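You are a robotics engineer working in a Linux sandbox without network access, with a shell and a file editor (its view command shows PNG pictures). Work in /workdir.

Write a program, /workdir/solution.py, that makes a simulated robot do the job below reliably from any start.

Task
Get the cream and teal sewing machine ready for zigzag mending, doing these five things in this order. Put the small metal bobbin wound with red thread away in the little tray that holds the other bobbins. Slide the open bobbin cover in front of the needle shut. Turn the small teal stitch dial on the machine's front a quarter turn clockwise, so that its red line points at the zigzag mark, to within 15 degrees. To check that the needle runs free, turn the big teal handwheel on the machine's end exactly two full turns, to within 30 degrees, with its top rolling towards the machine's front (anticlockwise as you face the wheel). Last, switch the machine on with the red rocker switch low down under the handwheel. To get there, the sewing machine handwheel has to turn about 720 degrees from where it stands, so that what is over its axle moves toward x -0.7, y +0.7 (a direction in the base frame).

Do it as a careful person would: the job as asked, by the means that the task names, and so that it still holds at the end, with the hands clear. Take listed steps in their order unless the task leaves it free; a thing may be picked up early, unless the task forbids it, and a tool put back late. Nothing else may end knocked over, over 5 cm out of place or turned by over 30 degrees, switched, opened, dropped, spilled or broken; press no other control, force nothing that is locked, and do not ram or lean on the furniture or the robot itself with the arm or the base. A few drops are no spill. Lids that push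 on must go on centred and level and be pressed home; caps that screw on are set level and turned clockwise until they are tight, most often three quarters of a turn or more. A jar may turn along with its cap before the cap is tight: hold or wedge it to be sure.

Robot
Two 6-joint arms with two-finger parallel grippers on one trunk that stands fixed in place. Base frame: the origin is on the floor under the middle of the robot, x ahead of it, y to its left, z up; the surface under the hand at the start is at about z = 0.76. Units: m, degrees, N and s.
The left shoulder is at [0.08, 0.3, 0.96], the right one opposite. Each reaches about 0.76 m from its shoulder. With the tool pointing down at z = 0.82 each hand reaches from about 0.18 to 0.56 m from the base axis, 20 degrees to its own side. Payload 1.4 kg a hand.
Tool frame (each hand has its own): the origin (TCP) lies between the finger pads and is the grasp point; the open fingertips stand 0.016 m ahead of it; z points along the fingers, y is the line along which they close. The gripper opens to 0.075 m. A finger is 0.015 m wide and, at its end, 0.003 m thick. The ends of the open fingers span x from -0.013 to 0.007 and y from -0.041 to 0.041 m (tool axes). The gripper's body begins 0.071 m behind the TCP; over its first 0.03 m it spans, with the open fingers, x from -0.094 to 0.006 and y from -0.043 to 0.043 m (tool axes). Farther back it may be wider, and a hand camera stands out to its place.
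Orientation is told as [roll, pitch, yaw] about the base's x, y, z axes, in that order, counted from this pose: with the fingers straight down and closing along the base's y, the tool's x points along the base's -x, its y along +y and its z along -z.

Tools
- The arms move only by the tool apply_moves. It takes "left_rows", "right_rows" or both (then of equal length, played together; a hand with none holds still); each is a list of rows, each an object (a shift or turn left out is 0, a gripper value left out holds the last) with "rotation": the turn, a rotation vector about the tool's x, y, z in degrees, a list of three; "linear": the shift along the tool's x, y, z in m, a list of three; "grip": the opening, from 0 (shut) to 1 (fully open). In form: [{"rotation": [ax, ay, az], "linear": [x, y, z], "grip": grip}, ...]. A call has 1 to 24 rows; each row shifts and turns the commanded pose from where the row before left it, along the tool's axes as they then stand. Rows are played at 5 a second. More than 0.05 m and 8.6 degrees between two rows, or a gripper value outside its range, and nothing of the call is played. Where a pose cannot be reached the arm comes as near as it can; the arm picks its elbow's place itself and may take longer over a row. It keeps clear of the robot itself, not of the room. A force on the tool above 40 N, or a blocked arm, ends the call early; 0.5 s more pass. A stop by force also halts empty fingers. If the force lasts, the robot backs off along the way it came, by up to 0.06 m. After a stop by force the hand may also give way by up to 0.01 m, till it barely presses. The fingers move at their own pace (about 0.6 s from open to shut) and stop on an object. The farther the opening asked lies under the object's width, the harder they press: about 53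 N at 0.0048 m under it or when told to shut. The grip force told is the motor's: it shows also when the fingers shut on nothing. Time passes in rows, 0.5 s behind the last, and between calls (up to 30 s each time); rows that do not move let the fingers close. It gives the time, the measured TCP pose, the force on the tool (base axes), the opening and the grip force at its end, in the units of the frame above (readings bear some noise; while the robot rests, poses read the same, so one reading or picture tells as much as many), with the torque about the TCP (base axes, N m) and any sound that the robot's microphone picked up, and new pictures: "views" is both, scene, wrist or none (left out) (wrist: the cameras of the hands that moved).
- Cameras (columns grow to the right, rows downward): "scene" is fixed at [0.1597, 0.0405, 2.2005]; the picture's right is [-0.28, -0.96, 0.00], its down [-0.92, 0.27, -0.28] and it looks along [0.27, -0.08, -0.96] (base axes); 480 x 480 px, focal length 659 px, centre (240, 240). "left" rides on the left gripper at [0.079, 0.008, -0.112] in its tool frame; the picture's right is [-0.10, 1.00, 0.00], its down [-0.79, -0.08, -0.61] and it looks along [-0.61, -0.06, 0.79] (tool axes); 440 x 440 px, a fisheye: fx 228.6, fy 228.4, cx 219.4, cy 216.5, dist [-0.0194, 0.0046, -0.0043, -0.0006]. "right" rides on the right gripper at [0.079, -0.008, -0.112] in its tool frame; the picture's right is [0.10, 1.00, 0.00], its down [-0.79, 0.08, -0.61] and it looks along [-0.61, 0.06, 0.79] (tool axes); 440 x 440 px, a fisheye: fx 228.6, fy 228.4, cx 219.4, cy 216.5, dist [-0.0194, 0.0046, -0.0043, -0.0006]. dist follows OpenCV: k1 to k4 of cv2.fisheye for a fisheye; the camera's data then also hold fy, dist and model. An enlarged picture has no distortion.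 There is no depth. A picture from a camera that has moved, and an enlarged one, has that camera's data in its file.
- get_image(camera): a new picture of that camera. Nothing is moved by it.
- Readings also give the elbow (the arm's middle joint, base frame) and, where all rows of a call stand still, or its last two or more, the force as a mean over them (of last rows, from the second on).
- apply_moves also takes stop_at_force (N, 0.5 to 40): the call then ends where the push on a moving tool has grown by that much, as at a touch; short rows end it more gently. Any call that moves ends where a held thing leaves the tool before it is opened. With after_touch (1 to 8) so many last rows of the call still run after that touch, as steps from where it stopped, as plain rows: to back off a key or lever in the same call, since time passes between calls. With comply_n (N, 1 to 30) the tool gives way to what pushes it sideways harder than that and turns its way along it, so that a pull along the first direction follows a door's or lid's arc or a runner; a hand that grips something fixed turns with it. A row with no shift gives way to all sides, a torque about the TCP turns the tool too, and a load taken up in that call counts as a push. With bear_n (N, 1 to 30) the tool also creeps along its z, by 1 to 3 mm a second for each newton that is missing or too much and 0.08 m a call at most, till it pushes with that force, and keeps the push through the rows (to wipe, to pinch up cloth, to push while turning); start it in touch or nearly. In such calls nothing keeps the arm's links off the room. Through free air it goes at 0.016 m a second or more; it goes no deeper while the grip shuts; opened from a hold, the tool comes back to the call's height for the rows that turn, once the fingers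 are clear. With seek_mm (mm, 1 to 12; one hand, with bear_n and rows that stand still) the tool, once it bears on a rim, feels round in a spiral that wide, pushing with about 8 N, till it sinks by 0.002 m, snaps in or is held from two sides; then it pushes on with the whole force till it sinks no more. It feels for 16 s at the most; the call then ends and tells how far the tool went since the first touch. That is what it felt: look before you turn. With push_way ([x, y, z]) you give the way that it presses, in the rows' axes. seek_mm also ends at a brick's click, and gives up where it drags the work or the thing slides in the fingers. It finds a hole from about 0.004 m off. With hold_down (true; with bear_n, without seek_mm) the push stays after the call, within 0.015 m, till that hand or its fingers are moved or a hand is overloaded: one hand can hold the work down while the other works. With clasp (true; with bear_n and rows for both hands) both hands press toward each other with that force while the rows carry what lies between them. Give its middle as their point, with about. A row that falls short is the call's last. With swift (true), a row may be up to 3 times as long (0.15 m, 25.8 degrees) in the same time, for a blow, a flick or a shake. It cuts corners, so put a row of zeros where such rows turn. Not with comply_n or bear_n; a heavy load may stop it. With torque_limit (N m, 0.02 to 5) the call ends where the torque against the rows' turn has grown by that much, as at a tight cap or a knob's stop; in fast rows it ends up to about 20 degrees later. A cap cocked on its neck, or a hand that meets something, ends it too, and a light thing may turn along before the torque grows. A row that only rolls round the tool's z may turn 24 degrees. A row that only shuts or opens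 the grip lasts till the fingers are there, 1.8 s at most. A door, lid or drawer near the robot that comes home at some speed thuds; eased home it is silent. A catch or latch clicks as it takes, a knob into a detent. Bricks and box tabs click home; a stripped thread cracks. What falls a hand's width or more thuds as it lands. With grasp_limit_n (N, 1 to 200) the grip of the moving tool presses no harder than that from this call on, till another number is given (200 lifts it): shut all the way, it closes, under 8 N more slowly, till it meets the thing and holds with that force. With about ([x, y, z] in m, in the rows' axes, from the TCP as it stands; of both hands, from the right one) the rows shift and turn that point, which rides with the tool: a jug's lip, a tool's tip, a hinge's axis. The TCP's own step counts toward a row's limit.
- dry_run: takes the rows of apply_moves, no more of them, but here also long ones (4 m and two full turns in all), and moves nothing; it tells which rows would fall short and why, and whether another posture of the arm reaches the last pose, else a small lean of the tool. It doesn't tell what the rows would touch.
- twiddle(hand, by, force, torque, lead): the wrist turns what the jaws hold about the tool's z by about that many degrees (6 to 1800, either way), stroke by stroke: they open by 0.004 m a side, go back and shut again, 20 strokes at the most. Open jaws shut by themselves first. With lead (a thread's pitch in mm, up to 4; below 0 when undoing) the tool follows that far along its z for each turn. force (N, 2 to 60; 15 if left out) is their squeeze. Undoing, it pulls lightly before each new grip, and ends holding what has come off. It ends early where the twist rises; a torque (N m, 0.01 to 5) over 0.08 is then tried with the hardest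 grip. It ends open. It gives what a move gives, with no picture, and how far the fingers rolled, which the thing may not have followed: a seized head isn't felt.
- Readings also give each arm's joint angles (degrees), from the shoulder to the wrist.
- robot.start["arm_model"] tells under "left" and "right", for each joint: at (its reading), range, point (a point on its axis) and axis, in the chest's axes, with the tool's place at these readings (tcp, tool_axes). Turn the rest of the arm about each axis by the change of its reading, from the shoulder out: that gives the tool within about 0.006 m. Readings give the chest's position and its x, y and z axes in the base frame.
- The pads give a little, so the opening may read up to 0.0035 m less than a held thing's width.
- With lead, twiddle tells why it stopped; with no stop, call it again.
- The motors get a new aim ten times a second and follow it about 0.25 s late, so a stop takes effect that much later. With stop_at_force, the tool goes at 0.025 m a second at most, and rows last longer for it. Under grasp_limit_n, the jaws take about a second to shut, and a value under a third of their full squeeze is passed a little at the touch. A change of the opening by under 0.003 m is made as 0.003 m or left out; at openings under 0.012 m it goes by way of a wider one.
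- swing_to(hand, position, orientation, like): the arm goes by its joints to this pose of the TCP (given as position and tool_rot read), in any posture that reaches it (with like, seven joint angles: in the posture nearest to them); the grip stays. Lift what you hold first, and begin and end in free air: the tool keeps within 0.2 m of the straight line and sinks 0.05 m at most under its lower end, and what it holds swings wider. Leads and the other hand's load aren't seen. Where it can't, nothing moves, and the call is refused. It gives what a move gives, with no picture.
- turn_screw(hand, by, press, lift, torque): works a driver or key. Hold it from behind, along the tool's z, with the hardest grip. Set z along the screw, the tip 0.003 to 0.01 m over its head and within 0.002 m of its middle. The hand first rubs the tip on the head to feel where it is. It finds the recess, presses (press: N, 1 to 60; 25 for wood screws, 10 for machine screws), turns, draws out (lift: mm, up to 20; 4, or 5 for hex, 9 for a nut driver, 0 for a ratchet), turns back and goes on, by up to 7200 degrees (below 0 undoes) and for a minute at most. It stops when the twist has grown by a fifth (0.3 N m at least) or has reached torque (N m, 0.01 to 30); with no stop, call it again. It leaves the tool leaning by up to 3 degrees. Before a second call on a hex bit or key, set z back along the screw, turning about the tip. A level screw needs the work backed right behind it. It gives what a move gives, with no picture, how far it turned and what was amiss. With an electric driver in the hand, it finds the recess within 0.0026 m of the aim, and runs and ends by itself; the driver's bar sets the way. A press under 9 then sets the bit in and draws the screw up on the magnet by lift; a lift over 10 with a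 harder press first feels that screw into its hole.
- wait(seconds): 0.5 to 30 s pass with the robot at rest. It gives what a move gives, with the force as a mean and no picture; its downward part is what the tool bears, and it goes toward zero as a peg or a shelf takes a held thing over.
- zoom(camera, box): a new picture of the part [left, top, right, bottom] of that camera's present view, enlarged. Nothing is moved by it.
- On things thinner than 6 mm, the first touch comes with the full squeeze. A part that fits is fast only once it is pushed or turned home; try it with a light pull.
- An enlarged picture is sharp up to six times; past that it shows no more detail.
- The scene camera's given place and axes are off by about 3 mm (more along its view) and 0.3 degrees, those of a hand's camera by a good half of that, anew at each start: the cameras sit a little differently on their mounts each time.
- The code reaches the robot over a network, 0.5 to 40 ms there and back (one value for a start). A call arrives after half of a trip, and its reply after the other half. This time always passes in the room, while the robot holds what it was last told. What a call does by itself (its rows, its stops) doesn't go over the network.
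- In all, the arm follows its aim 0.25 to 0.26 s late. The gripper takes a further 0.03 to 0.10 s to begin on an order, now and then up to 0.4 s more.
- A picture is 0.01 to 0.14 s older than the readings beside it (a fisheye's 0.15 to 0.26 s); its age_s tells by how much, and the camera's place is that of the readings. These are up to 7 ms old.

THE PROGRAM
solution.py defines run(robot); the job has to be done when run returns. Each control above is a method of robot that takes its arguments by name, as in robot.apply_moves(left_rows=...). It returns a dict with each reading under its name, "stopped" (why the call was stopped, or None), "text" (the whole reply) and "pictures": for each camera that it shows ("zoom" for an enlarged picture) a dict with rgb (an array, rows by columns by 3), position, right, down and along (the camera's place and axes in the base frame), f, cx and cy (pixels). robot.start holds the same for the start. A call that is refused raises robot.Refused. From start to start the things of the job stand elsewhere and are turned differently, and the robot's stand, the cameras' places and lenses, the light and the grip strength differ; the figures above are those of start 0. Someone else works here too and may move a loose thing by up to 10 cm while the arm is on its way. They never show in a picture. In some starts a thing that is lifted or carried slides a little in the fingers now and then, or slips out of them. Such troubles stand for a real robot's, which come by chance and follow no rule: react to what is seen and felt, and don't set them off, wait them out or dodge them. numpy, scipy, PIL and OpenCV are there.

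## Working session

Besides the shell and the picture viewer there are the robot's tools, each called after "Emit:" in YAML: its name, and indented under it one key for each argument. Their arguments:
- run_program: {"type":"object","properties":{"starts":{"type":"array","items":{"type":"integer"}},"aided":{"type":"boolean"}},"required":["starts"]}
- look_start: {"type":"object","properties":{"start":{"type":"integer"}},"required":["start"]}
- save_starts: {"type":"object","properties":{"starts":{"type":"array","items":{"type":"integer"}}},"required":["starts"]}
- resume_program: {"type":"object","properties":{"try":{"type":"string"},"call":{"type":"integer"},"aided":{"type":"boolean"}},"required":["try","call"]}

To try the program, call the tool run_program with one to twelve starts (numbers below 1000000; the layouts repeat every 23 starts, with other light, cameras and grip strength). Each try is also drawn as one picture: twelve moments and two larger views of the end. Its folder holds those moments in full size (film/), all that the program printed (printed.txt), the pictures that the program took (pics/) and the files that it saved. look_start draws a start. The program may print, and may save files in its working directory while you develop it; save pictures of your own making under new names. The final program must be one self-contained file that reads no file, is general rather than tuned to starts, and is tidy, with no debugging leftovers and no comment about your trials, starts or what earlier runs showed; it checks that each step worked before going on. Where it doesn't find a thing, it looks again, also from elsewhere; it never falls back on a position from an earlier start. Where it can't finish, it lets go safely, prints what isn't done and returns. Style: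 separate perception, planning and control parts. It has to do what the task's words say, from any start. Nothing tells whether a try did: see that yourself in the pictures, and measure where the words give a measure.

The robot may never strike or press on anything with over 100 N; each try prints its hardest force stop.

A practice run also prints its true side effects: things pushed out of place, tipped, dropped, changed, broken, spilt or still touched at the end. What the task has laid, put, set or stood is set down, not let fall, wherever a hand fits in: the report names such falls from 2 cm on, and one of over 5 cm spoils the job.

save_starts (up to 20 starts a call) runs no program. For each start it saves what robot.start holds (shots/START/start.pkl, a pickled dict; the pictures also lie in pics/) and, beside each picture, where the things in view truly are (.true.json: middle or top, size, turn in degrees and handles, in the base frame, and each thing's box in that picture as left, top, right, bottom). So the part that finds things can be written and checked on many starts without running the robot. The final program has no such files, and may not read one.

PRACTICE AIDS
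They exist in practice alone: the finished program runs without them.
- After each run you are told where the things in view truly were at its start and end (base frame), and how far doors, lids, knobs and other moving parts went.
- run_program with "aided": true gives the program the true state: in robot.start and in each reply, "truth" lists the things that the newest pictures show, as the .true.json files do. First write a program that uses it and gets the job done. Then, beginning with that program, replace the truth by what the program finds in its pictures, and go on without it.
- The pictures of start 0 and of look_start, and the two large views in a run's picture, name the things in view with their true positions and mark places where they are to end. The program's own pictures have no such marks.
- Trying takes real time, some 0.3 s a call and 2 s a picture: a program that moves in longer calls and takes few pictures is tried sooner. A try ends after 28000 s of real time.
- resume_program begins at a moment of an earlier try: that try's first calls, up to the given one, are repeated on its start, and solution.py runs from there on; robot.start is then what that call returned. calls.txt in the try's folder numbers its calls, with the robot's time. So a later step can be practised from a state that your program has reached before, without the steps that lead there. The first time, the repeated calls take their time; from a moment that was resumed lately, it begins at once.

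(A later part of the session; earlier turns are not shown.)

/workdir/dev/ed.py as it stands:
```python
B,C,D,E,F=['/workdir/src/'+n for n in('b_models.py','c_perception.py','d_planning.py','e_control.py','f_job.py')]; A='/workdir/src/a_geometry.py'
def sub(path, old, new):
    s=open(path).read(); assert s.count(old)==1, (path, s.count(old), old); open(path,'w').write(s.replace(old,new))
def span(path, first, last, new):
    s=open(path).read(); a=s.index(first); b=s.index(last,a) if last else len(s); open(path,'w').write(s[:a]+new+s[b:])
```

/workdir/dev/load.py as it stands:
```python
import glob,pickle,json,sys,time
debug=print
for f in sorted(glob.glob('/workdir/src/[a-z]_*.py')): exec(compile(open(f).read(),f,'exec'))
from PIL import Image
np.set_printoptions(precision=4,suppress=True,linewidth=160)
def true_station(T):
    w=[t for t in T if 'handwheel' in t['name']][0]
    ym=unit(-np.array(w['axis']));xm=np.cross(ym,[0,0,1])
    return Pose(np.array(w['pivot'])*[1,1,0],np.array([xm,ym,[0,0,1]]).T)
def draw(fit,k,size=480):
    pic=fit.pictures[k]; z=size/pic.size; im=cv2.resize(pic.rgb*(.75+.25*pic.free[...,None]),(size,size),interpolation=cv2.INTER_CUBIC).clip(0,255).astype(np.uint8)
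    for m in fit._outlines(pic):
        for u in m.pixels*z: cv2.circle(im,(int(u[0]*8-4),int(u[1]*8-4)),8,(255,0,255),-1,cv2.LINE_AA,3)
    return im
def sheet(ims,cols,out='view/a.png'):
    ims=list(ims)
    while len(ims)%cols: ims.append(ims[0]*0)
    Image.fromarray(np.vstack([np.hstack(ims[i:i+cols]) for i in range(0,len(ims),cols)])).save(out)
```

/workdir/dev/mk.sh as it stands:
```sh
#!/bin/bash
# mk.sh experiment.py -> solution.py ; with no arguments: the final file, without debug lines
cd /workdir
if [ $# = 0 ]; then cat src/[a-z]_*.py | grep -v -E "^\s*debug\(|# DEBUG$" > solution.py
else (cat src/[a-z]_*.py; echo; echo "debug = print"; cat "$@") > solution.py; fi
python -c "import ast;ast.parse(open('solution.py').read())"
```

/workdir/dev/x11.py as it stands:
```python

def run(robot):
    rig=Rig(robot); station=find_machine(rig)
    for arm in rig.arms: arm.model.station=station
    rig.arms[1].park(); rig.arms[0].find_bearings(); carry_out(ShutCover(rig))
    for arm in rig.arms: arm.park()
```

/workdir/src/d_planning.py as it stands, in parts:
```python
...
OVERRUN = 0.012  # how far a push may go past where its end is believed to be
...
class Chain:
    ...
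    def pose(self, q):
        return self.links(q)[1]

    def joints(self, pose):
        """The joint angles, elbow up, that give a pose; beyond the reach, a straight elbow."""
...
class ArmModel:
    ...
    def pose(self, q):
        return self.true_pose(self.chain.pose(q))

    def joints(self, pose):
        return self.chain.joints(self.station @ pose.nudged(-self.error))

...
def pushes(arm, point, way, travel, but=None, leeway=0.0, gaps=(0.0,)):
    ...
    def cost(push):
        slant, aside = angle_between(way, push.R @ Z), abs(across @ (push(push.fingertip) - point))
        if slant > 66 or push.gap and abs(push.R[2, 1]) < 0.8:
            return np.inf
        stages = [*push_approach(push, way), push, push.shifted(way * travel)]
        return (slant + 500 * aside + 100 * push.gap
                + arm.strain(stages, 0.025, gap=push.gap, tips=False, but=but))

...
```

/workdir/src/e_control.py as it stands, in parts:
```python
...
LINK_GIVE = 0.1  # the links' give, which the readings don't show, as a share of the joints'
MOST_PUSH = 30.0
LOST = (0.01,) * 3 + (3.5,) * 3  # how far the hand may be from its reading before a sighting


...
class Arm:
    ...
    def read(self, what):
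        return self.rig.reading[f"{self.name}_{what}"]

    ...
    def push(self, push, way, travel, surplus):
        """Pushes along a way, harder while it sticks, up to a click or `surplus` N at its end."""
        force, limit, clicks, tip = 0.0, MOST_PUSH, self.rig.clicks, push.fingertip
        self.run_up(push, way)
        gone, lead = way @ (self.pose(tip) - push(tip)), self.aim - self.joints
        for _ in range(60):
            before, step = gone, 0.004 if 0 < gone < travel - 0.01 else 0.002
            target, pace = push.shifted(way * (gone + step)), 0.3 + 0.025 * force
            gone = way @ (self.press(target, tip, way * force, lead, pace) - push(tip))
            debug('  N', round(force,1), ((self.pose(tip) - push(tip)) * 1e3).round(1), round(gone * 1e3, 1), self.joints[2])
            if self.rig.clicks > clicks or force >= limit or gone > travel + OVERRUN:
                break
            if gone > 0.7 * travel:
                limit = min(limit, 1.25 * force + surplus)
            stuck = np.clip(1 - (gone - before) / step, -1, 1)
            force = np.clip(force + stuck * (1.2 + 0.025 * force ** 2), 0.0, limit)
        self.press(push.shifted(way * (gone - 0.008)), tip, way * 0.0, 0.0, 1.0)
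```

Emit:
run_program:
  starts: [870,19,57,51]
  aided: true

```text
start 870: the program ran to its end; ended at 116 s after 58 calls; force stops 0; side effects: none; picture: runs/031_start870/film.png
truly, at the start (base frame, m): bobbin middle [0.699, 0.214, 0.766], turned -37.0 degrees; bobbin tray top [0.735, 0.283, 0.763], turned 135.0 degrees; sewing machine bobbin cover middle [0.801, 0.175, 0.837], slid to 0.042 (shut 0.0, open 0.042); sewing machine stitch dial middle [0.634, -0.059, 0.96], turned to 0.0 degrees (shut 0.0, open 180.0); sewing machine handwheel middle [0.642, -0.164, 1.0], turned to -0.0 degrees (shut 0.0, open 360.0); sewing machine power switch middle [0.633, -0.145, 0.805], turned to -7.0 degrees (shut -7.0, open 7.0); pin cushion middle [0.42, -0.219, 0.78]; folded top middle [0.578, -0.34, 0.836], turned -129.0 degrees; folded shirt middle [0.573, -0.343, 0.813], turned -128.0 degrees; folded jeans middle [0.573, -0.338, 0.78], turned -130.0 degrees; thread spool middle [0.348, -0.093, 0.786], turned 135.0 degrees; thread spool middle [0.397, -0.072, 0.786], turned 135.0 degrees; thread spool middle [0.419, -0.023, 0.786], turned 135.0 degrees; bobbin middle [0.685, 0.305, 0.77], turned 45.0 degrees; sewing desk right top drawer middle [0.484, -0.102, 0.623], slid to 0.0 (shut 0.0, open 0.343); bobbin middle [0.713, 0.333, 0.77], turned 45.0 degrees
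truly, at the end (base frame, m): bobbin middle [0.699, 0.214, 0.766], turned -37.0 degrees; bobbin tray top [0.735, 0.283, 0.763], turned 135.0 degrees; sewing machine bobbin cover middle [0.83, 0.145, 0.837], slid to 0.0005 (shut 0.0, open 0.042); sewing machine stitch dial middle [0.634, -0.059, 0.96], turned to 0.0 degrees (shut 0.0, open 180.0); sewing machine handwheel middle [0.642, -0.164, 1.0], turned to -0.0 degrees (shut 0.0, open 360.0); sewing machine power switch middle [0.633, -0.145, 0.805], turned to -7.0 degrees (shut -7.0, open 7.0); pin cushion middle [0.42, -0.219, 0.78]; folded top middle [0.578, -0.34, 0.836], turned -129.0 degrees; folded shirt middle [0.573, -0.343, 0.813], turned -128.0 degrees; folded jeans middle [0.573, -0.338, 0.78], turned -130.0 degrees; thread spool middle [0.348, -0.093, 0.786], turned 135.0 degrees; thread spool middle [0.397, -0.072, 0.786], turned 135.0 degrees
truly, parts that move: sewing machine bobbin cover slides from 0 (shut) to 42 (open) mm: 42 at the start, 0.5 to 42 on the way, 0.5 at the end; sewing machine stitch dial turns from 0 (shut) to 180 (open) degrees: 0 at the start, 0 to 0 on the way, 0 at the end; sewing machine handwheel turns from 0 (shut) to 360 (open) degrees: -0 at the start, -0 to -0 on the way, -0 at the end; sewing machine power switch turns from -7 (shut) to 7 (open) degrees: -7 at the start, -7 to -7 on the way, -7 at the end; sewing desk right top drawer slides from 0 (shut) to 343 (open) mm: 0 at the start, 0 to 0 on the way, 0 at the end; sewing machine speed slider slides from 0 (shut) to 50 (open) mm: 0 at the start, 0 to 0 on the way, 0 at the end; sewing machine start button slides from 0 (shut) to 2 (open) mm: -0 at the start, -0 to -0 on the way, -0 at the end; sewing machine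 presser foot slides from 0 (shut) to 12 (open) mm: 12 at the start, 11.9 to 12 on the way, 11.9 at the end

start 19: the program ran to its end; ended at 106 s after 56 calls; force stops 0; side effects: none; picture: runs/031_start19/film.png
truly, at the start (base frame, m): bobbin middle [0.699, 0.214, 0.766], turned -37.0 degrees; bobbin tray top [0.735, 0.283, 0.763], turned 135.0 degrees; sewing machine bobbin cover middle [0.801, 0.175, 0.837], slid to 0.042 (shut 0.0, open 0.042); sewing machine stitch dial middle [0.634, -0.059, 0.96], turned to 0.0 degrees (shut 0.0, open 180.0); sewing machine handwheel middle [0.642, -0.164, 1.0], turned to -0.0 degrees (shut 0.0, open 360.0); sewing machine power switch middle [0.633, -0.145, 0.805], turned to -7.0 degrees (shut -7.0, open 7.0); pin cushion middle [0.42, -0.219, 0.78]; folded top middle [0.578, -0.34, 0.836], turned -129.0 degrees; folded shirt middle [0.573, -0.343, 0.813], turned -128.0 degrees; folded jeans middle [0.573, -0.338, 0.78], turned -130.0 degrees; thread spool middle [0.348, -0.093, 0.786], turned 135.0 degrees; thread spool middle [0.397, -0.072, 0.786], turned 135.0 degrees; thread spool middle [0.419, -0.023, 0.786], turned 135.0 degrees; bobbin middle [0.685, 0.305, 0.77], turned 45.0 degrees; sewing desk right top drawer middle [0.484, -0.102, 0.623], slid to 0.0 (shut 0.0, open 0.343); bobbin middle [0.713, 0.333, 0.77], turned 45.0 degrees
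truly, at the end (base frame, m): bobbin middle [0.699, 0.214, 0.766], turned -37.0 degrees; bobbin tray top [0.735, 0.283, 0.763], turned 135.0 degrees; sewing machine bobbin cover middle [0.83, 0.146, 0.837], slid to 0.0009 (shut 0.0, open 0.042); sewing machine stitch dial middle [0.634, -0.059, 0.96], turned to 0.0 degrees (shut 0.0, open 180.0); sewing machine handwheel middle [0.642, -0.164, 1.0], turned to 0.0 degrees (shut 0.0, open 360.0); sewing machine power switch middle [0.633, -0.145, 0.805], turned to -7.0 degrees (shut -7.0, open 7.0); pin cushion middle [0.42, -0.219, 0.78]; folded top middle [0.578, -0.34, 0.836], turned -129.0 degrees; folded shirt middle [0.573, -0.343, 0.813], turned -128.0 degrees; folded jeans middle [0.573, -0.338, 0.78], turned -130.0 degrees; thread spool middle [0.348, -0.093, 0.786], turned 135.0 degrees; thread spool middle [0.397, -0.072, 0.786], turned 135.0 degrees
truly, parts that move: sewing machine bobbin cover slides from 0 (shut) to 42 (open) mm: 42 at the start, 0.9 to 42 on the way, 0.9 at the end; sewing machine stitch dial turns from 0 (shut) to 180 (open) degrees: 0 at the start, 0 to 0 on the way, 0 at the end; sewing machine handwheel turns from 0 (shut) to 360 (open) degrees: -0 at the start, -0 to -0 on the way, 0 at the end; sewing machine power switch turns from -7 (shut) to 7 (open) degrees: -7 at the start, -7 to -7 on the way, -7 at the end; sewing desk right top drawer slides from 0 (shut) to 343 (open) mm: 0 at the start, 0 to 0 on the way, 0 at the end; sewing machine speed slider slides from 0 (shut) to 50 (open) mm: 0 at the start, 0 to 0 on the way, 0 at the end; sewing machine start button slides from 0 (shut) to 2 (open) mm: -0 at the start, -0 to -0 on the way, -0 at the end; sewing machine needle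 bar slides from 0 (shut) to 11 (open) mm: 0 at the start, 0 to 0 on the way, 0 at the end
Trying to slide the bobbin cover shut: the left arm doesn't reach that far.
STOP 51 stopped in row 13 (left hand): the arm was blocked; the commanded pose is now the measured one

start 57: the program ran to its end; ended at 101 s after 56 calls; force stops 0; side effects: none; picture: runs/031_start57/film.png
truly, at the start (base frame, m): bobbin middle [0.674, 0.216, 0.766], turned -119.0 degrees; bobbin tray top [0.735, 0.283, 0.763], turned 135.0 degrees; sewing machine bobbin cover middle [0.801, 0.175, 0.837], slid to 0.042 (shut 0.0, open 0.042); sewing machine stitch dial middle [0.634, -0.059, 0.96], turned to 0.0 degrees (shut 0.0, open 180.0); sewing machine handwheel middle [0.642, -0.164, 1.0], turned to -0.0 degrees (shut 0.0, open 360.0); sewing machine power switch middle [0.633, -0.145, 0.805], turned to -7.0 degrees (shut -7.0, open 7.0); pin cushion middle [0.42, -0.219, 0.78]; folded top middle [0.578, -0.34, 0.836], turned -129.0 degrees; folded shirt middle [0.573, -0.343, 0.813], turned -128.0 degrees; folded jeans middle [0.573, -0.338, 0.78], turned -130.0 degrees; thread spool middle [0.348, -0.093, 0.786], turned 135.0 degrees; thread spool middle [0.397, -0.072, 0.786], turned 135.0 degrees; thread spool middle [0.419, -0.023, 0.786], turned 135.0 degrees; bobbin middle [0.685, 0.305, 0.77], turned 45.0 degrees; bobbin middle [0.713, 0.333, 0.77], turned 45.0 degrees; sewing desk right top drawer middle [0.484, -0.102, 0.623], slid to 0.0 (shut 0.0, open 0.343)
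truly, at the end (base frame, m): bobbin middle [0.674, 0.216, 0.766], turned -119.0 degrees; bobbin tray top [0.735, 0.283, 0.763], turned 135.0 degrees; sewing machine bobbin cover middle [0.831, 0.145, 0.837], slid to -0.0 (shut 0.0, open 0.042); sewing machine stitch dial middle [0.634, -0.059, 0.96], turned to 0.0 degrees (shut 0.0, open 180.0); sewing machine handwheel middle [0.642, -0.164, 1.0], turned to 0.0 degrees (shut 0.0, open 360.0); sewing machine power switch middle [0.633, -0.145, 0.805], turned to -7.0 degrees (shut -7.0, open 7.0); pin cushion middle [0.42, -0.219, 0.78]; folded top middle [0.578, -0.34, 0.836], turned -129.0 degrees; folded shirt middle [0.573, -0.343, 0.813], turned -128.0 degrees; folded jeans middle [0.573, -0.338, 0.78], turned -130.0 degrees; thread spool middle [0.348, -0.093, 0.786], turned 135.0 degrees; thread spool middle [0.397, -0.072, 0.786], turned 135.0 degrees
truly, parts that move: sewing machine bobbin cover slides from 0 (shut) to 42 (open) mm: 42 at the start, -0 to 42 on the way, -0 at the end; sewing machine stitch dial turns from 0 (shut) to 180 (open) degrees: 0 at the start, 0 to 0 on the way, 0 at the end; sewing machine handwheel turns from 0 (shut) to 360 (open) degrees: -0 at the start, -0 to -0 on the way, 0 at the end; sewing machine power switch turns from -7 (shut) to 7 (open) degrees: -7 at the start, -7 to -7 on the way, -7 at the end; sewing desk right top drawer slides from 0 (shut) to 343 (open) mm: 0 at the start, 0 to 0 on the way, 0 at the end; sewing machine speed slider slides from 0 (shut) to 50 (open) mm: 0 at the start, 0 to 0 on the way, 0 at the end; sewing machine start button slides from 0 (shut) to 2 (open) mm: -0 at the start, -0 to -0 on the way, -0 at the end; sewing machine needle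 bar slides from 0 (shut) to 11 (open) mm: 0 at the start, 0 to 0 on the way, 0 at the end

start 51: the program ran to its end; ended at 108 s after 66 calls; force stops 0; side effects: none; picture: runs/031_start51/film.png
truly, at the start (base frame, m): bobbin middle [0.69, 0.219, 0.766], turned -10.0 degrees; bobbin tray top [0.735, 0.283, 0.763], turned 135.0 degrees; sewing machine bobbin cover middle [0.801, 0.175, 0.837], slid to 0.042 (shut 0.0, open 0.042); sewing machine stitch dial middle [0.634, -0.059, 0.96], turned to 0.0 degrees (shut 0.0, open 180.0); sewing machine handwheel middle [0.642, -0.164, 1.0], turned to -0.0 degrees (shut 0.0, open 360.0); sewing machine power switch middle [0.633, -0.145, 0.805], turned to -7.0 degrees (shut -7.0, open 7.0); pin cushion middle [0.42, -0.219, 0.78]; folded top middle [0.578, -0.34, 0.836], turned -129.0 degrees; folded shirt middle [0.573, -0.343, 0.813], turned -128.0 degrees; folded jeans middle [0.573, -0.338, 0.78], turned -130.0 degrees; thread spool middle [0.348, -0.093, 0.786], turned 135.0 degrees; thread spool middle [0.397, -0.072, 0.786], turned 135.0 degrees; thread spool middle [0.419, -0.023, 0.786], turned 135.0 degrees; bobbin middle [0.685, 0.305, 0.77], turned 45.0 degrees; bobbin middle [0.713, 0.333, 0.77], turned 45.0 degrees; sewing desk right top drawer middle [0.484, -0.102, 0.623], slid to 0.0 (shut 0.0, open 0.343)
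truly, at the end (base frame, m): bobbin middle [0.69, 0.219, 0.766], turned -10.0 degrees; bobbin tray top [0.735, 0.283, 0.763], turned 135.0 degrees; sewing machine bobbin cover middle [0.831, 0.145, 0.837], slid to -0.0 (shut 0.0, open 0.042); sewing machine stitch dial middle [0.634, -0.059, 0.96], turned to 0.0 degrees (shut 0.0, open 180.0); sewing machine handwheel middle [0.642, -0.164, 1.0], turned to 0.0 degrees (shut 0.0, open 360.0); sewing machine power switch middle [0.633, -0.145, 0.805], turned to -7.0 degrees (shut -7.0, open 7.0); pin cushion middle [0.42, -0.219, 0.78]; folded top middle [0.578, -0.34, 0.836], turned -129.0 degrees; folded shirt middle [0.573, -0.343, 0.813], turned -128.0 degrees; folded jeans middle [0.573, -0.338, 0.78], turned -130.0 degrees; thread spool middle [0.348, -0.093, 0.786], turned 135.0 degrees; thread spool middle [0.397, -0.072, 0.786], turned 135.0 degrees
truly, parts that move: sewing machine bobbin cover slides from 0 (shut) to 42 (open) mm: 42 at the start, -0 to 42 on the way, -0 at the end; sewing machine stitch dial turns from 0 (shut) to 180 (open) degrees: 0 at the start, 0 to 0 on the way, 0 at the end; sewing machine handwheel turns from 0 (shut) to 360 (open) degrees: -0 at the start, -0 to -0 on the way, 0 at the end; sewing machine power switch turns from -7 (shut) to 7 (open) degrees: -7 at the start, -7 to -7 on the way, -7 at the end; sewing desk right top drawer slides from 0 (shut) to 343 (open) mm: 0 at the start, 0 to 0 on the way, 0 at the end; sewing machine speed slider slides from 0 (shut) to 50 (open) mm: 0 at the start, 0 to 0 on the way, 0 at the end; sewing machine start button slides from 0 (shut) to 2 (open) mm: -0 at the start, -0 to -0 on the way, -0 at the end; sewing machine needle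 bar slides from 0 (shut) to 11 (open) mm: 0 at the start, 0 to 0 on the way, 0 at the end
```

```bash
cd /workdir; for s in 870 19 57 51; do echo == $s; grep -E " N |cover|HEARD|done|poke|STOP" runs/031_start$s/log.txt | awk '{printf "%s | ", $0} /done/{print ""}' | sed 's/  */ /g' | cut -c1-2000; done
```

```text
== 870
 13 cover 41.4 (89, np.float64(0.9270833333333334)) | 13 poke 0.075 [76. 70. 87.] [-42.4 -11. 1.6] | 30 N 0.0 [-0.8 -0.6 0.1] -0.8 62.2 | 31 N 0.2 [ 1.9 -0.9 0.6] 1.8 61.3 | 32 N 0.0 [ 6. -0.5 0.4] 6.0 59.2 | 33 N 0.0 [10.1 -0.3 0.4] 10.1 57.4 | 34 N 0.0 [13.7 -0.3 0.3] 13.7 55.6 | 35 N 0.1 [17.8 -0.2 0.4] 17.8 53.5 | 36 N 0.1 [22. 0.1 0.4] 22.0 51.2 | 37 N 0.0 [26.8 0. 0.3] 26.8 48.5 | 38 N 0.0 [30.8 0.3 0.4] 30.8 45.9 | 39 N 0.0 [35.1 0.2 0.3] 35.1 43.2 | 40 N 0.0 [37.1 0.6 -0.1] 37.1 41.6 | 41 N 0.0 [39.2 1. -0.2] 39.2 39.9 | 42 N 0.0 [40.2 0.9 0.1] 40.2 39.2 | 43 N 0.6 [42. 0.7 -0. ] 41.8 38.2 | 44 N 0.8 [44.3 0.7 0.2] 44.0 36.1 | 45 N 0.7 [46.4 1.6 -0.2] 46.2 33.4 | 46 HEARD 46 thud | 46 N 0.6 [49.1 2.5 -0.3] 48.9 29.8 | 47 N 0.2 [50.7 -0.9 -5.9] 50.6 28.9 | 48 N 0.4 [52.9 -1.3 -8.1] 52.8 25.7 | 49 N 0.3 [ 52. -5.8 -30. ] 51.9 21.9 | 50 N 1.5 [59.1 -7.6 -7.4] 58.7 20.8 | 57 cover 0.6 (87, np.float64(0.90625)) | 57 done slide the bobbin cover shut 110.2 | 
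== 19
 12 cover 42.6 (91, np.float64(0.9479166666666666)) | 12 poke 0.075 [76. 70. 87.] [-43.6 -11. 1.6] | 29 N 0.0 [ 0.1 0.5 -1. ] 0.1 60.4 | 30 N 0.1 [ 3. 0. -1.7] 3.0 59.1 | 31 N 0.4 [ 4.7 -0.3 -1.7] 4.6 58.5 | 32 N 1.2 [ 7.8 -0.4 -1.5] 7.4 57.2 | 33 N 1.5 [10.2 -0.7 -1.5] 9.7 56.2 | 34 N 2.1 [12.8 -0.8 -1.4] 12.1 55.2 | 35 N 2.6 [15.8 -0.8 -1.5] 14.9 53.7 | 36 N 3.0 [19. -1. -1.2] 18.0 52.3 | 37 N 3.3 [22.7 -1.2 -1.2] 21.6 50.3 | 38 N 3.5 [25.8 -1.1 -1.4] 24.7 48.4 | 39 N 3.8 [30.2 -1.1 -1.3] 29.0 45.8 | 40 N 3.7 [34.8 -0.8 -1.6] 33.6 42.5 | 41 N 3.4 [36.4 -0.3 -1.5] 35.3 41.1 | 42 N 3.7 [36.8 -0.2 -1.4] 35.6 40.9 | 43 N 5.0 [38.4 -1. -0.7] 36.8 40.3 | 44 N 5.7 [41.6 -0.7 -1.2] 39.7 37.6 | 45 N 4.8 [42.7 -0.5 -1.4] 41.1 36.5 | 46 N 5.3 [44.4 -0.3 -1.5] 42.6 35.2 | 47 N 5.8 [46.1 -0.5 -1.5] 44.3 33.4 | 48 N 6.2 [48.2 -1.3 -1.5] 46.2 31.9 | 49 N 6.2 [52.3 -3.3 -2.6] 50.3 27.5 | 50 N 4.1 [ 66.3 -20.8 1.5] 65.0 22.2 | 50 Trying to slide the bobbin cover shut: the left arm doesn't reach that far. | 51 STOP 51 stopped in row 13 (left hand): the arm was blocked; the commanded pose is now the measured one | 55 cover 1.5 (88, np.float64(0.9166666666666666)) | 55 done slide the bobbin cover shut 100.4 | 
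== 57
 12 cover 41.1 (90, np.float64(0.9375)) | 12 poke 0.0 [71. 85. 71.] [-42. -11. 0.] | 30 N 0.0 [-1.4 0.4 0.9] -1.4 68.8 | 31 N 0.0 [0.5 0.1 0.5] 0.5 68.1 | 32 N 0.0 [3.8 0.1 0.8] 3.8 66.8 | 33 N 0.3 [6.7 0.2 0.7] 6.6 65.6 | 34 N 0.6 [9.7 0.1 0.8] 9.5 64.6 | 35 N 0.9 [14. -0.3 0.7] 13.7 62.9 | 36 N 0.9 [18.5 -0.3 0.9] 18.2 61.0 | 37 N 0.7 [21.9 -0.1 1.1] 21.7 59.6 | 38 N 0.9 [26.5 -0.5 1.2] 26.2 57.5 | 39 N 0.7 [31.1 -0.3 1.2] 30.8 55.3 | 40 N 0.5 [34.7 -0.1 1.1] 34.5 53.3 | 41 N 0.6 [36.9 -0. 1.1] 36.7 52.3 | 42 N 0.5 [39.4 -0.2 1.4] 39.2 51.0 | 43 N 0.2 [41.6 0.1 1. ] 41.5 49.6 | 44 N 0.1 [41.9 0.3 0.7] 41.9 49.3 | 45 N 1.0 [42.2 -0. 1. ] 41.9 48.6 | 46 N 2.2 [42.8 -0.6 0.9] 42.1 48.3 | 47 N 3.4 [43.2 -1. 1.3] 42.2 48.3 | 48 N 4.1 [43.3 -1.1 1.4] 42.1 48.3 | 55 cover -0.5 (69, np.float64(0.7263157894736842)) | 55 done slide the bobbin cover shut 95.8 | 
== 51
 17 cover 41.5 (91, np.float64(0.9479166666666666)) | 17 poke 0.0 [58. 91. 61.] [-42.3 -11. -1. ] | 36 N 0.0 [ 0.1 -0.1 0.8] 0.1 74.6 | 37 N 0.0 [3.3 0.2 0.4] 3.3 73.3 | 38 N 0.2 [5.7 0.2 0.9] 5.6 72.7 | 39 N 0.7 [ 8.5 -0.1 0.8] 8.3 71.7 | 40 N 1.1 [11.6 -0.1 0.7] 11.2 70.6 | 41 N 1.5 [14.4 -0.2 1. ] 13.9 69.7 | 42 N 1.9 [17.2 -0.5 1.2] 16.7 68.6 | 43 N 2.3 [20.7 -0.5 1.1] 20.0 67.5 | 44 N 2.5 [23.7 -0.6 1.2] 23.0 66.3 | 45 N 2.9 [26.1 -0.7 1.4] 25.3 65.4 | 46 N 3.5 [29.8 -0.8 1.4] 28.8 64.1 | 47 N 3.6 [33.3 -1. 1.5] 32.2 62.7 | 48 N 3.8 [35.6 -1.1 1.5] 34.4 61.7 | 49 N 3.7 [37.2 -1.1 1.7] 36.1 61.0 | 50 N 3.9 [39.2 -1. 1.5] 38.0 60.4 | 51 N 4.0 [40.9 -1. 1.6] 39.7 59.7 | 52 N 4.3 [42.5 -1.2 1.8] 41.2 58.9 | 53 N 4.6 [44.9 -1.1 1.9] 43.5 58.1 | 54 N 4.4 [46.1 -1. 1.9] 44.8 57.1 | 55 N 5.0 [47.7 -1.2 1.8] 46.2 56.5 | 56 N 5.6 [48.2 -1.4 1.4] 46.5 56.2 | 57 N 7.2 [48.9 -2. 1.5] 46.7 56.0 | 58 N 8.6 [49.1 -2.7 1.7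] 46.6 56.0 | 65 cover -0.3 (71, np.float64(0.7395833333333334)) | 65 done slide the bobbin cover shut 102.9 | 
```

```bash
cd /workdir; cat > /tmp/e.py <<'E'
exec(open('/workdir/dev/ed.py').read())
sub(D,'return (slant + 500 * aside + 100 * push.gap','return (slant ** 2 / 100 + 500 * aside + 100 * push.gap')
sub(E,'''        gone, lead = way @ (self.pose(tip) - push(tip)), self.aim - self.joints
''','''        gone, lead = way @ (self.pose(tip) - push(tip)), self.aim - self.joints
        straightest = min(STRETCHED, self.joints[2] - 5)
''')
sub(E,'''            if self.rig.clicks > clicks or force >= limit or gone > travel + OVERRUN:
                break
''','''            if (self.rig.clicks > clicks or force >= limit or gone > travel + OVERRUN
                    or self.joints[2] < straightest):
                break
''')
sub(E,'MOST_PUSH = 30.0\n','MOST_PUSH = 30.0\nSTRETCHED = 30.0  # the elbow angle under which the hand can no longer be kept on a line\n')
E
python /tmp/e.py; python dev/t_reach.py cover; python dev/t_reach.py switch; dev/mk.sh dev/x11.py dev/x_rec.py
```

```text
(0.651, -0.156, -45) 0.01 5s [((15, 10, 90), 0.0, 0, 0, 54), ((15, 5, 75), 0.0, 0, -2, 53), ((15, 15, 60), 0.0, 0, -3, 49)]
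(0.651, -0.156, -45) 0 4s [((15, 10, 90), 0.0, -11, 0, 52), ((15, 5, 75), 0.0, -11, -2, 51), ((15, 0, 105), 0.075, 0, 2, 50)]
(0.651, -0.156, -45) -0.012 4s [((15, 10, 90), 0.0, -11, 0, 42), ((15, 0, 105), 0.075, -11, 2, 45), ((20, 5, 75), 0.0, -11, -2, 43)]
(0.651, -0.156, -45) -0.018 3s [((20, 5, 105), 0.075, -11, 2, 41), ((20, 0, 90), 0.075, -11, 0, 41), ((40, 0, -75), 0.075, -11, 2, 41)]
(0.651, -0.156, -45) -0.024 3s [((50, 5, -105), 0.075, -11, -2, 37)]
(0.651, -0.156, -45) -0.03 3s []
(0.58, -0.226, -45) 0 7s [((-5, 5, 75), 0.0, 0, 1, 69), ((0, 10, 90), 0.0, 0, 0, 72), ((10, 5, -75), 0.0, 0, 2, 59)]
(0.77, -0.05, 0) 0 11s [((0, 15, 90), 0.0, 0, 0, 111), ((0, 15, 60), 0.0, 0, 0, 111), ((0, 15, -60), 0.0, 0, 0, 111)]
(0.62, 0, 0) 0 9s [((-5, 25, -45), 0.0, 0, -3, 142), ((0, 25, -60), 0.0, 0, -1, 144), ((-10, 25, 30), 0.0, 0, -1, 144)]
(0.77, -0.05, 0) 0.01 [((45, 20, 30), 48, np.float64(4.9), 36), ((35, 25, 15), 59, np.float64(5.3), 44), ((30, 30, 45), 64, np.float64(3.7), 37)]
(0.77, -0.05, 0) 0 [((40, 20, 30), 53, np.float64(4.9), 36), ((30, 25, 15), 63, np.float64(5.3), 40), ((25, 10, 75), 65, np.float64(1.5), 60)]
(0.77, -0.05, 0) -0.012 [((35, 20, 15), 57, np.float64(5.4), 34), ((25, 10, 75), 65, np.float64(1.5), 53), ((55, 25, -90), 42, np.float64(0.0), 40)]
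(0.77, -0.05, 0) -0.018 [((25, 10, 75), 65, np.float64(1.5), 48), ((55, 25, -90), 42, np.float64(0.0), 33), ((35, 20, 15), 57, np.float64(5.4), 24)]
(0.77, -0.05, 0) -0.024 [((25, 10, 75), 65, np.float64(1.5), 44)]
(0.77, -0.05, 0) -0.03 [((25, 10, 75), 65, np.float64(1.5), 38)]
(0.72, 0, 0) 0 [((45, 25, 30), 50, np.float64(4.7), 51), ((40, 30, 45), 56, np.float64(3.7), 47), ((35, 20, 15), 57, np.float64(5.4), 66)]
(0.651, -0.156, -45) 0 [((45, 25, 30), 50, np.float64(4.7), 107), ((55, 35, 45), 48, np.float64(3.5), 100), ((60, 50, 60), 56, np.float64(1.9), 81)]
```

```bash
cd /workdir; sed -i 's/500 \* aside + 100 \* push.gap/500 * aside + 40 * push.gap/' src/d_planning.py; python dev/t_reach.py cover; dev/mk.sh dev/x11.py dev/x_rec.py
```

```text
(0.651, -0.156, -45) 0.01 5s [((15, 10, 90), 0.0, 0, 0, 54), ((15, 0, 75), 0.075, 0, -1, 54), ((10, 0, 105), 0.075, 0, 2, 54)]
(0.651, -0.156, -45) 0 4s [((15, 0, 90), 0.075, 0, 0, 49), ((15, 10, 75), 0.0, -11, -2, 51), ((15, 0, 105), 0.075, 0, 2, 50)]
(0.651, -0.156, -45) -0.012 4s [((15, 0, 90), 0.075, -11, 0, 45), ((15, 0, 105), 0.075, -11, 2, 45), ((20, 0, 75), 0.075, -11, -2, 45)]
(0.651, -0.156, -45) -0.018 3s [((20, 5, 105), 0.075, -11, 2, 41), ((20, 0, 90), 0.075, -11, 0, 41), ((40, 0, -75), 0.075, -11, 2, 41)]
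(0.651, -0.156, -45) -0.024 3s [((50, 5, -105), 0.075, -11, -2, 37)]
(0.651, -0.156, -45) -0.03 3s []
(0.58, -0.226, -45) 0 7s [((-5, 5, 75), 0.0, 0, 1, 69), ((0, 10, 90), 0.0, 0, 0, 72), ((10, 5, -75), 0.0, 0, 2, 59)]
(0.77, -0.05, 0) 0 11s [((0, 15, 75), 0.0, 0, 0, 111), ((0, 15, -60), 0.0, 0, 0, 111), ((0, 15, 60), 0.0, 0, 0, 111)]
(0.62, 0, 0) 0 9s [((-5, 25, -45), 0.0, 0, -3, 142), ((0, 25, -60), 0.0, 0, -1, 144), ((-5, 20, -105), 0.075, 0, 1, 143)]
```

Emit:
run_program:
  starts: [870,19,42,26]
  aided: true

```text
start 870: the program ran to its end; ended at 167 s after 103 calls; force stops 0; side effects: none; picture: runs/032_start870/film.png
truly, at the start (base frame, m): bobbin middle [0.699, 0.214, 0.766], turned -37.0 degrees; bobbin tray top [0.735, 0.283, 0.763], turned 135.0 degrees; sewing machine bobbin cover middle [0.801, 0.175, 0.837], slid to 0.042 (shut 0.0, open 0.042); sewing machine stitch dial middle [0.634, -0.059, 0.96], turned to 0.0 degrees (shut 0.0, open 180.0); sewing machine handwheel middle [0.642, -0.164, 1.0], turned to -0.0 degrees (shut 0.0, open 360.0); sewing machine power switch middle [0.633, -0.145, 0.805], turned to -7.0 degrees (shut -7.0, open 7.0); pin cushion middle [0.42, -0.219, 0.78]; folded top middle [0.578, -0.34, 0.836], turned -129.0 degrees; folded shirt middle [0.573, -0.343, 0.813], turned -128.0 degrees; folded jeans middle [0.573, -0.338, 0.78], turned -130.0 degrees; thread spool middle [0.348, -0.093, 0.786], turned 135.0 degrees; thread spool middle [0.397, -0.072, 0.786], turned 135.0 degrees; thread spool middle [0.419, -0.023, 0.786], turned 135.0 degrees; bobbin middle [0.685, 0.305, 0.77], turned 45.0 degrees; sewing desk right top drawer middle [0.484, -0.102, 0.623], slid to 0.0 (shut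 0.0, open 0.343); bobbin middle [0.713, 0.333, 0.77], turned 45.0 degrees
truly, at the end (base frame, m): bobbin middle [0.699, 0.214, 0.766], turned -37.0 degrees; bobbin tray top [0.735, 0.283, 0.763], turned 135.0 degrees; sewing machine bobbin cover middle [0.831, 0.145, 0.837], slid to -0.0 (shut 0.0, open 0.042); sewing machine stitch dial middle [0.634, -0.059, 0.96], turned to 0.0 degrees (shut 0.0, open 180.0); sewing machine handwheel middle [0.642, -0.164, 1.0], turned to 0.0 degrees (shut 0.0, open 360.0); sewing machine power switch middle [0.633, -0.145, 0.805], turned to -7.0 degrees (shut -7.0, open 7.0); pin cushion middle [0.42, -0.219, 0.78]; folded top middle [0.578, -0.34, 0.836], turned -129.0 degrees; folded shirt middle [0.573, -0.343, 0.813], turned -128.0 degrees; folded jeans middle [0.573, -0.338, 0.78], turned -130.0 degrees; thread spool middle [0.348, -0.093, 0.786], turned 135.0 degrees; thread spool middle [0.397, -0.072, 0.786], turned 135.0 degrees
truly, parts that move: sewing machine bobbin cover slides from 0 (shut) to 42 (open) mm: 42 at the start, -0 to 42 on the way, -0 at the end; sewing machine stitch dial turns from 0 (shut) to 180 (open) degrees: 0 at the start, 0 to 0 on the way, 0 at the end; sewing machine handwheel turns from 0 (shut) to 360 (open) degrees: -0 at the start, -0 to -0 on the way, 0 at the end; sewing machine power switch turns from -7 (shut) to 7 (open) degrees: -7 at the start, -7 to -7 on the way, -7 at the end; sewing desk right top drawer slides from 0 (shut) to 343 (open) mm: 0 at the start, 0 to 0 on the way, 0 at the end; sewing machine speed slider slides from 0 (shut) to 50 (open) mm: 0 at the start, 0 to 0 on the way, 0 at the end; sewing machine start button slides from 0 (shut) to 2 (open) mm: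 -0 at the start, -0 to -0 on the way, -0 at the end; sewing machine presser foot slides from 0 (shut) to 12 (open) mm: 12 at the start, 11.9 to 12 on the way, 11.9 at the end
Trying to slide the bobbin cover shut: the cover isn't quite shut.

start 19: the program ran to its end; ended at 107 s after 58 calls; force stops 0; side effects: none; picture: runs/032_start19/film.png
truly, at the start (base frame, m): bobbin middle [0.699, 0.214, 0.766], turned -37.0 degrees; bobbin tray top [0.735, 0.283, 0.763], turned 135.0 degrees; sewing machine bobbin cover middle [0.801, 0.175, 0.837], slid to 0.042 (shut 0.0, open 0.042); sewing machine stitch dial middle [0.634, -0.059, 0.96], turned to 0.0 degrees (shut 0.0, open 180.0); sewing machine handwheel middle [0.642, -0.164, 1.0], turned to -0.0 degrees (shut 0.0, open 360.0); sewing machine power switch middle [0.633, -0.145, 0.805], turned to -7.0 degrees (shut -7.0, open 7.0); pin cushion middle [0.42, -0.219, 0.78]; folded top middle [0.578, -0.34, 0.836], turned -129.0 degrees; folded shirt middle [0.573, -0.343, 0.813], turned -128.0 degrees; folded jeans middle [0.573, -0.338, 0.78], turned -130.0 degrees; thread spool middle [0.348, -0.093, 0.786], turned 135.0 degrees; thread spool middle [0.397, -0.072, 0.786], turned 135.0 degrees; thread spool middle [0.419, -0.023, 0.786], turned 135.0 degrees; bobbin middle [0.685, 0.305, 0.77], turned 45.0 degrees; sewing desk right top drawer middle [0.484, -0.102, 0.623], slid to 0.0 (shut 0.0, open 0.343); bobbin middle [0.713, 0.333, 0.77], turned 45.0 degrees
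truly, at the end (base frame, m): bobbin middle [0.699, 0.214, 0.766], turned -37.0 degrees; bobbin tray top [0.735, 0.283, 0.763], turned 135.0 degrees; sewing machine bobbin cover middle [0.831, 0.145, 0.837], slid to -0.0 (shut 0.0, open 0.042); sewing machine stitch dial middle [0.634, -0.059, 0.96], turned to 0.0 degrees (shut 0.0, open 180.0); sewing machine handwheel middle [0.642, -0.164, 1.0], turned to 0.0 degrees (shut 0.0, open 360.0); sewing machine power switch middle [0.633, -0.145, 0.805], turned to -7.0 degrees (shut -7.0, open 7.0); pin cushion middle [0.42, -0.219, 0.78]; folded top middle [0.578, -0.34, 0.836], turned -129.0 degrees; folded shirt middle [0.573, -0.343, 0.813], turned -128.0 degrees; folded jeans middle [0.573, -0.338, 0.78], turned -130.0 degrees; thread spool middle [0.348, -0.093, 0.786], turned 135.0 degrees; thread spool middle [0.397, -0.072, 0.786], turned 135.0 degrees
truly, parts that move: sewing machine bobbin cover slides from 0 (shut) to 42 (open) mm: 42 at the start, -0 to 42 on the way, -0 at the end; sewing machine stitch dial turns from 0 (shut) to 180 (open) degrees: 0 at the start, 0 to 0 on the way, 0 at the end; sewing machine handwheel turns from 0 (shut) to 360 (open) degrees: -0 at the start, -0 to -0 on the way, 0 at the end; sewing machine power switch turns from -7 (shut) to 7 (open) degrees: -7 at the start, -7 to -7 on the way, -7 at the end; sewing desk right top drawer slides from 0 (shut) to 343 (open) mm: 0 at the start, 0 to 0 on the way, 0 at the end; sewing machine speed slider slides from 0 (shut) to 50 (open) mm: 0 at the start, 0 to 0 on the way, 0 at the end; sewing machine start button slides from 0 (shut) to 2 (open) mm: -0 at the start, -0 to -0 on the way, -0 at the end; sewing machine needle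 bar slides from 0 (shut) to 11 (open) mm: 0 at the start, 0 to 0 on the way, 0 at the end

start 42: the program ran to its end; ended at 106 s after 57 calls; force stops 0; side effects: none; picture: runs/032_start42/film.png
truly, at the start (base frame, m): bobbin middle [0.699, 0.214, 0.766], turned -37.0 degrees; bobbin tray top [0.735, 0.283, 0.763], turned 135.0 degrees; sewing machine bobbin cover middle [0.801, 0.175, 0.837], slid to 0.042 (shut 0.0, open 0.042); sewing machine stitch dial middle [0.634, -0.059, 0.96], turned to 0.0 degrees (shut 0.0, open 180.0); sewing machine handwheel middle [0.642, -0.164, 1.0], turned to -0.0 degrees (shut 0.0, open 360.0); pin cushion middle [0.42, -0.219, 0.78]; folded top middle [0.578, -0.34, 0.836], turned -129.0 degrees; folded shirt middle [0.573, -0.343, 0.813], turned -128.0 degrees; folded jeans middle [0.573, -0.338, 0.78], turned -130.0 degrees; thread spool middle [0.348, -0.093, 0.786], turned 135.0 degrees; thread spool middle [0.397, -0.072, 0.786], turned 135.0 degrees; thread spool middle [0.419, -0.023, 0.786], turned 135.0 degrees; bobbin middle [0.685, 0.305, 0.77], turned 45.0 degrees; sewing desk right top drawer middle [0.484, -0.102, 0.623], slid to 0.0 (shut 0.0, open 0.343); bobbin middle [0.713, 0.333, 0.77], turned 45.0 degrees; sewing machine plug middle [0.756, -0.36, 0.89], turned -135.0 degrees
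truly, at the end (base frame, m): bobbin middle [0.699, 0.214, 0.766], turned -37.0 degrees; bobbin tray top [0.735, 0.283, 0.763], turned 135.0 degrees; sewing machine bobbin cover middle [0.831, 0.145, 0.837], slid to 0.0 (shut 0.0, open 0.042); sewing machine stitch dial middle [0.634, -0.059, 0.96], turned to 0.0 degrees (shut 0.0, open 180.0); sewing machine handwheel middle [0.642, -0.164, 1.0], turned to 0.0 degrees (shut 0.0, open 360.0); sewing machine power switch middle [0.633, -0.145, 0.805], turned to -7.0 degrees (shut -7.0, open 7.0); pin cushion middle [0.42, -0.219, 0.78]; folded top middle [0.578, -0.34, 0.836], turned -129.0 degrees; folded shirt middle [0.573, -0.343, 0.813], turned -128.0 degrees; folded jeans middle [0.573, -0.338, 0.78], turned -130.0 degrees; thread spool middle [0.348, -0.093, 0.786], turned 135.0 degrees; thread spool middle [0.397, -0.072, 0.786], turned 135.0 degrees
truly, parts that move: sewing machine bobbin cover slides from 0 (shut) to 42 (open) mm: 42 at the start, -0 to 42 on the way, 0 at the end; sewing machine stitch dial turns from 0 (shut) to 180 (open) degrees: 0 at the start, 0 to 0 on the way, 0 at the end; sewing machine handwheel turns from 0 (shut) to 360 (open) degrees: -0 at the start, -0 to -0 on the way, 0 at the end; sewing desk right top drawer slides from 0 (shut) to 343 (open) mm: 0 at the start, 0 to 0 on the way, 0 at the end; sewing machine speed slider slides from 0 (shut) to 50 (open) mm: 0 at the start, 0 to 0 on the way, 0 at the end; sewing machine start button slides from 0 (shut) to 2 (open) mm: -0 at the start, -0 to -0 on the way, -0 at the end; sewing machine needle bar slides from 0 (shut) to 11 (open) mm: 0 at the start, 0 to 0 on the way, 0 at the end; sewing machine presser foot slides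 from 0 (shut) to 12 (open) mm: 12 at the start, 11.9 to 12 on the way, 11.9 at the end

start 26: the program ran to its end; ended at 102 s after 59 calls; force stops 0; side effects: none; picture: runs/032_start26/film.png
truly, at the start (base frame, m): bobbin middle [0.694, 0.218, 0.766], turned -83.0 degrees; bobbin tray top [0.735, 0.283, 0.763], turned 135.0 degrees; sewing machine bobbin cover middle [0.801, 0.175, 0.837], slid to 0.042 (shut 0.0, open 0.042); sewing machine stitch dial middle [0.634, -0.059, 0.96], turned to 0.0 degrees (shut 0.0, open 180.0); sewing machine handwheel middle [0.642, -0.164, 1.0], turned to -0.0 degrees (shut 0.0, open 360.0); sewing machine power switch middle [0.633, -0.145, 0.805], turned to -7.0 degrees (shut -7.0, open 7.0); pin cushion middle [0.42, -0.219, 0.78]; folded top middle [0.578, -0.34, 0.836], turned -129.0 degrees; folded shirt middle [0.573, -0.343, 0.813], turned -128.0 degrees; folded jeans middle [0.573, -0.338, 0.78], turned -130.0 degrees; thread spool middle [0.348, -0.093, 0.786], turned 135.0 degrees; thread spool middle [0.397, -0.072, 0.786], turned 135.0 degrees; thread spool middle [0.419, -0.023, 0.786], turned 135.0 degrees; bobbin middle [0.685, 0.305, 0.77], turned 45.0 degrees; bobbin middle [0.713, 0.333, 0.77], turned 45.0 degrees; sewing desk right top drawer middle [0.484, -0.102, 0.623], slid to 0.0 (shut 0.0, open 0.343)
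truly, at the end (base frame, m): bobbin middle [0.694, 0.218, 0.766], turned -83.0 degrees; bobbin tray top [0.735, 0.283, 0.763], turned 135.0 degrees; sewing machine bobbin cover middle [0.831, 0.145, 0.837], slid to 0.0 (shut 0.0, open 0.042); sewing machine stitch dial middle [0.634, -0.059, 0.96], turned to 0.0 degrees (shut 0.0, open 180.0); sewing machine handwheel middle [0.642, -0.164, 1.0], turned to 0.0 degrees (shut 0.0, open 360.0); sewing machine power switch middle [0.633, -0.145, 0.805], turned to -7.0 degrees (shut -7.0, open 7.0); pin cushion middle [0.42, -0.219, 0.78]; folded top middle [0.578, -0.34, 0.836], turned -129.0 degrees; folded shirt middle [0.573, -0.343, 0.813], turned -128.0 degrees; folded jeans middle [0.573, -0.338, 0.78], turned -130.0 degrees; thread spool middle [0.348, -0.093, 0.786], turned 135.0 degrees; thread spool middle [0.397, -0.072, 0.786], turned 135.0 degrees
truly, parts that move: sewing machine bobbin cover slides from 0 (shut) to 42 (open) mm: 42 at the start, -0 to 42 on the way, 0 at the end; sewing machine stitch dial turns from 0 (shut) to 180 (open) degrees: 0 at the start, 0 to 0 on the way, 0 at the end; sewing machine handwheel turns from 0 (shut) to 360 (open) degrees: -0 at the start, -0 to -0 on the way, 0 at the end; sewing machine power switch turns from -7 (shut) to 7 (open) degrees: -7 at the start, -7 to -7 on the way, -7 at the end; sewing desk right top drawer slides from 0 (shut) to 343 (open) mm: 0 at the start, 0 to 0 on the way, 0 at the end; sewing machine speed slider slides from 0 (shut) to 50 (open) mm: 0 at the start, 0 to 0 on the way, 0 at the end; sewing machine start button slides from 0 (shut) to 2 (open) mm: -0 at the start, -0 to -0 on the way, -0 at the end; sewing machine needle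 bar slides from 0 (shut) to 11 (open) mm: 0 at the start, 0 to 0 on the way, 0 at the end
```

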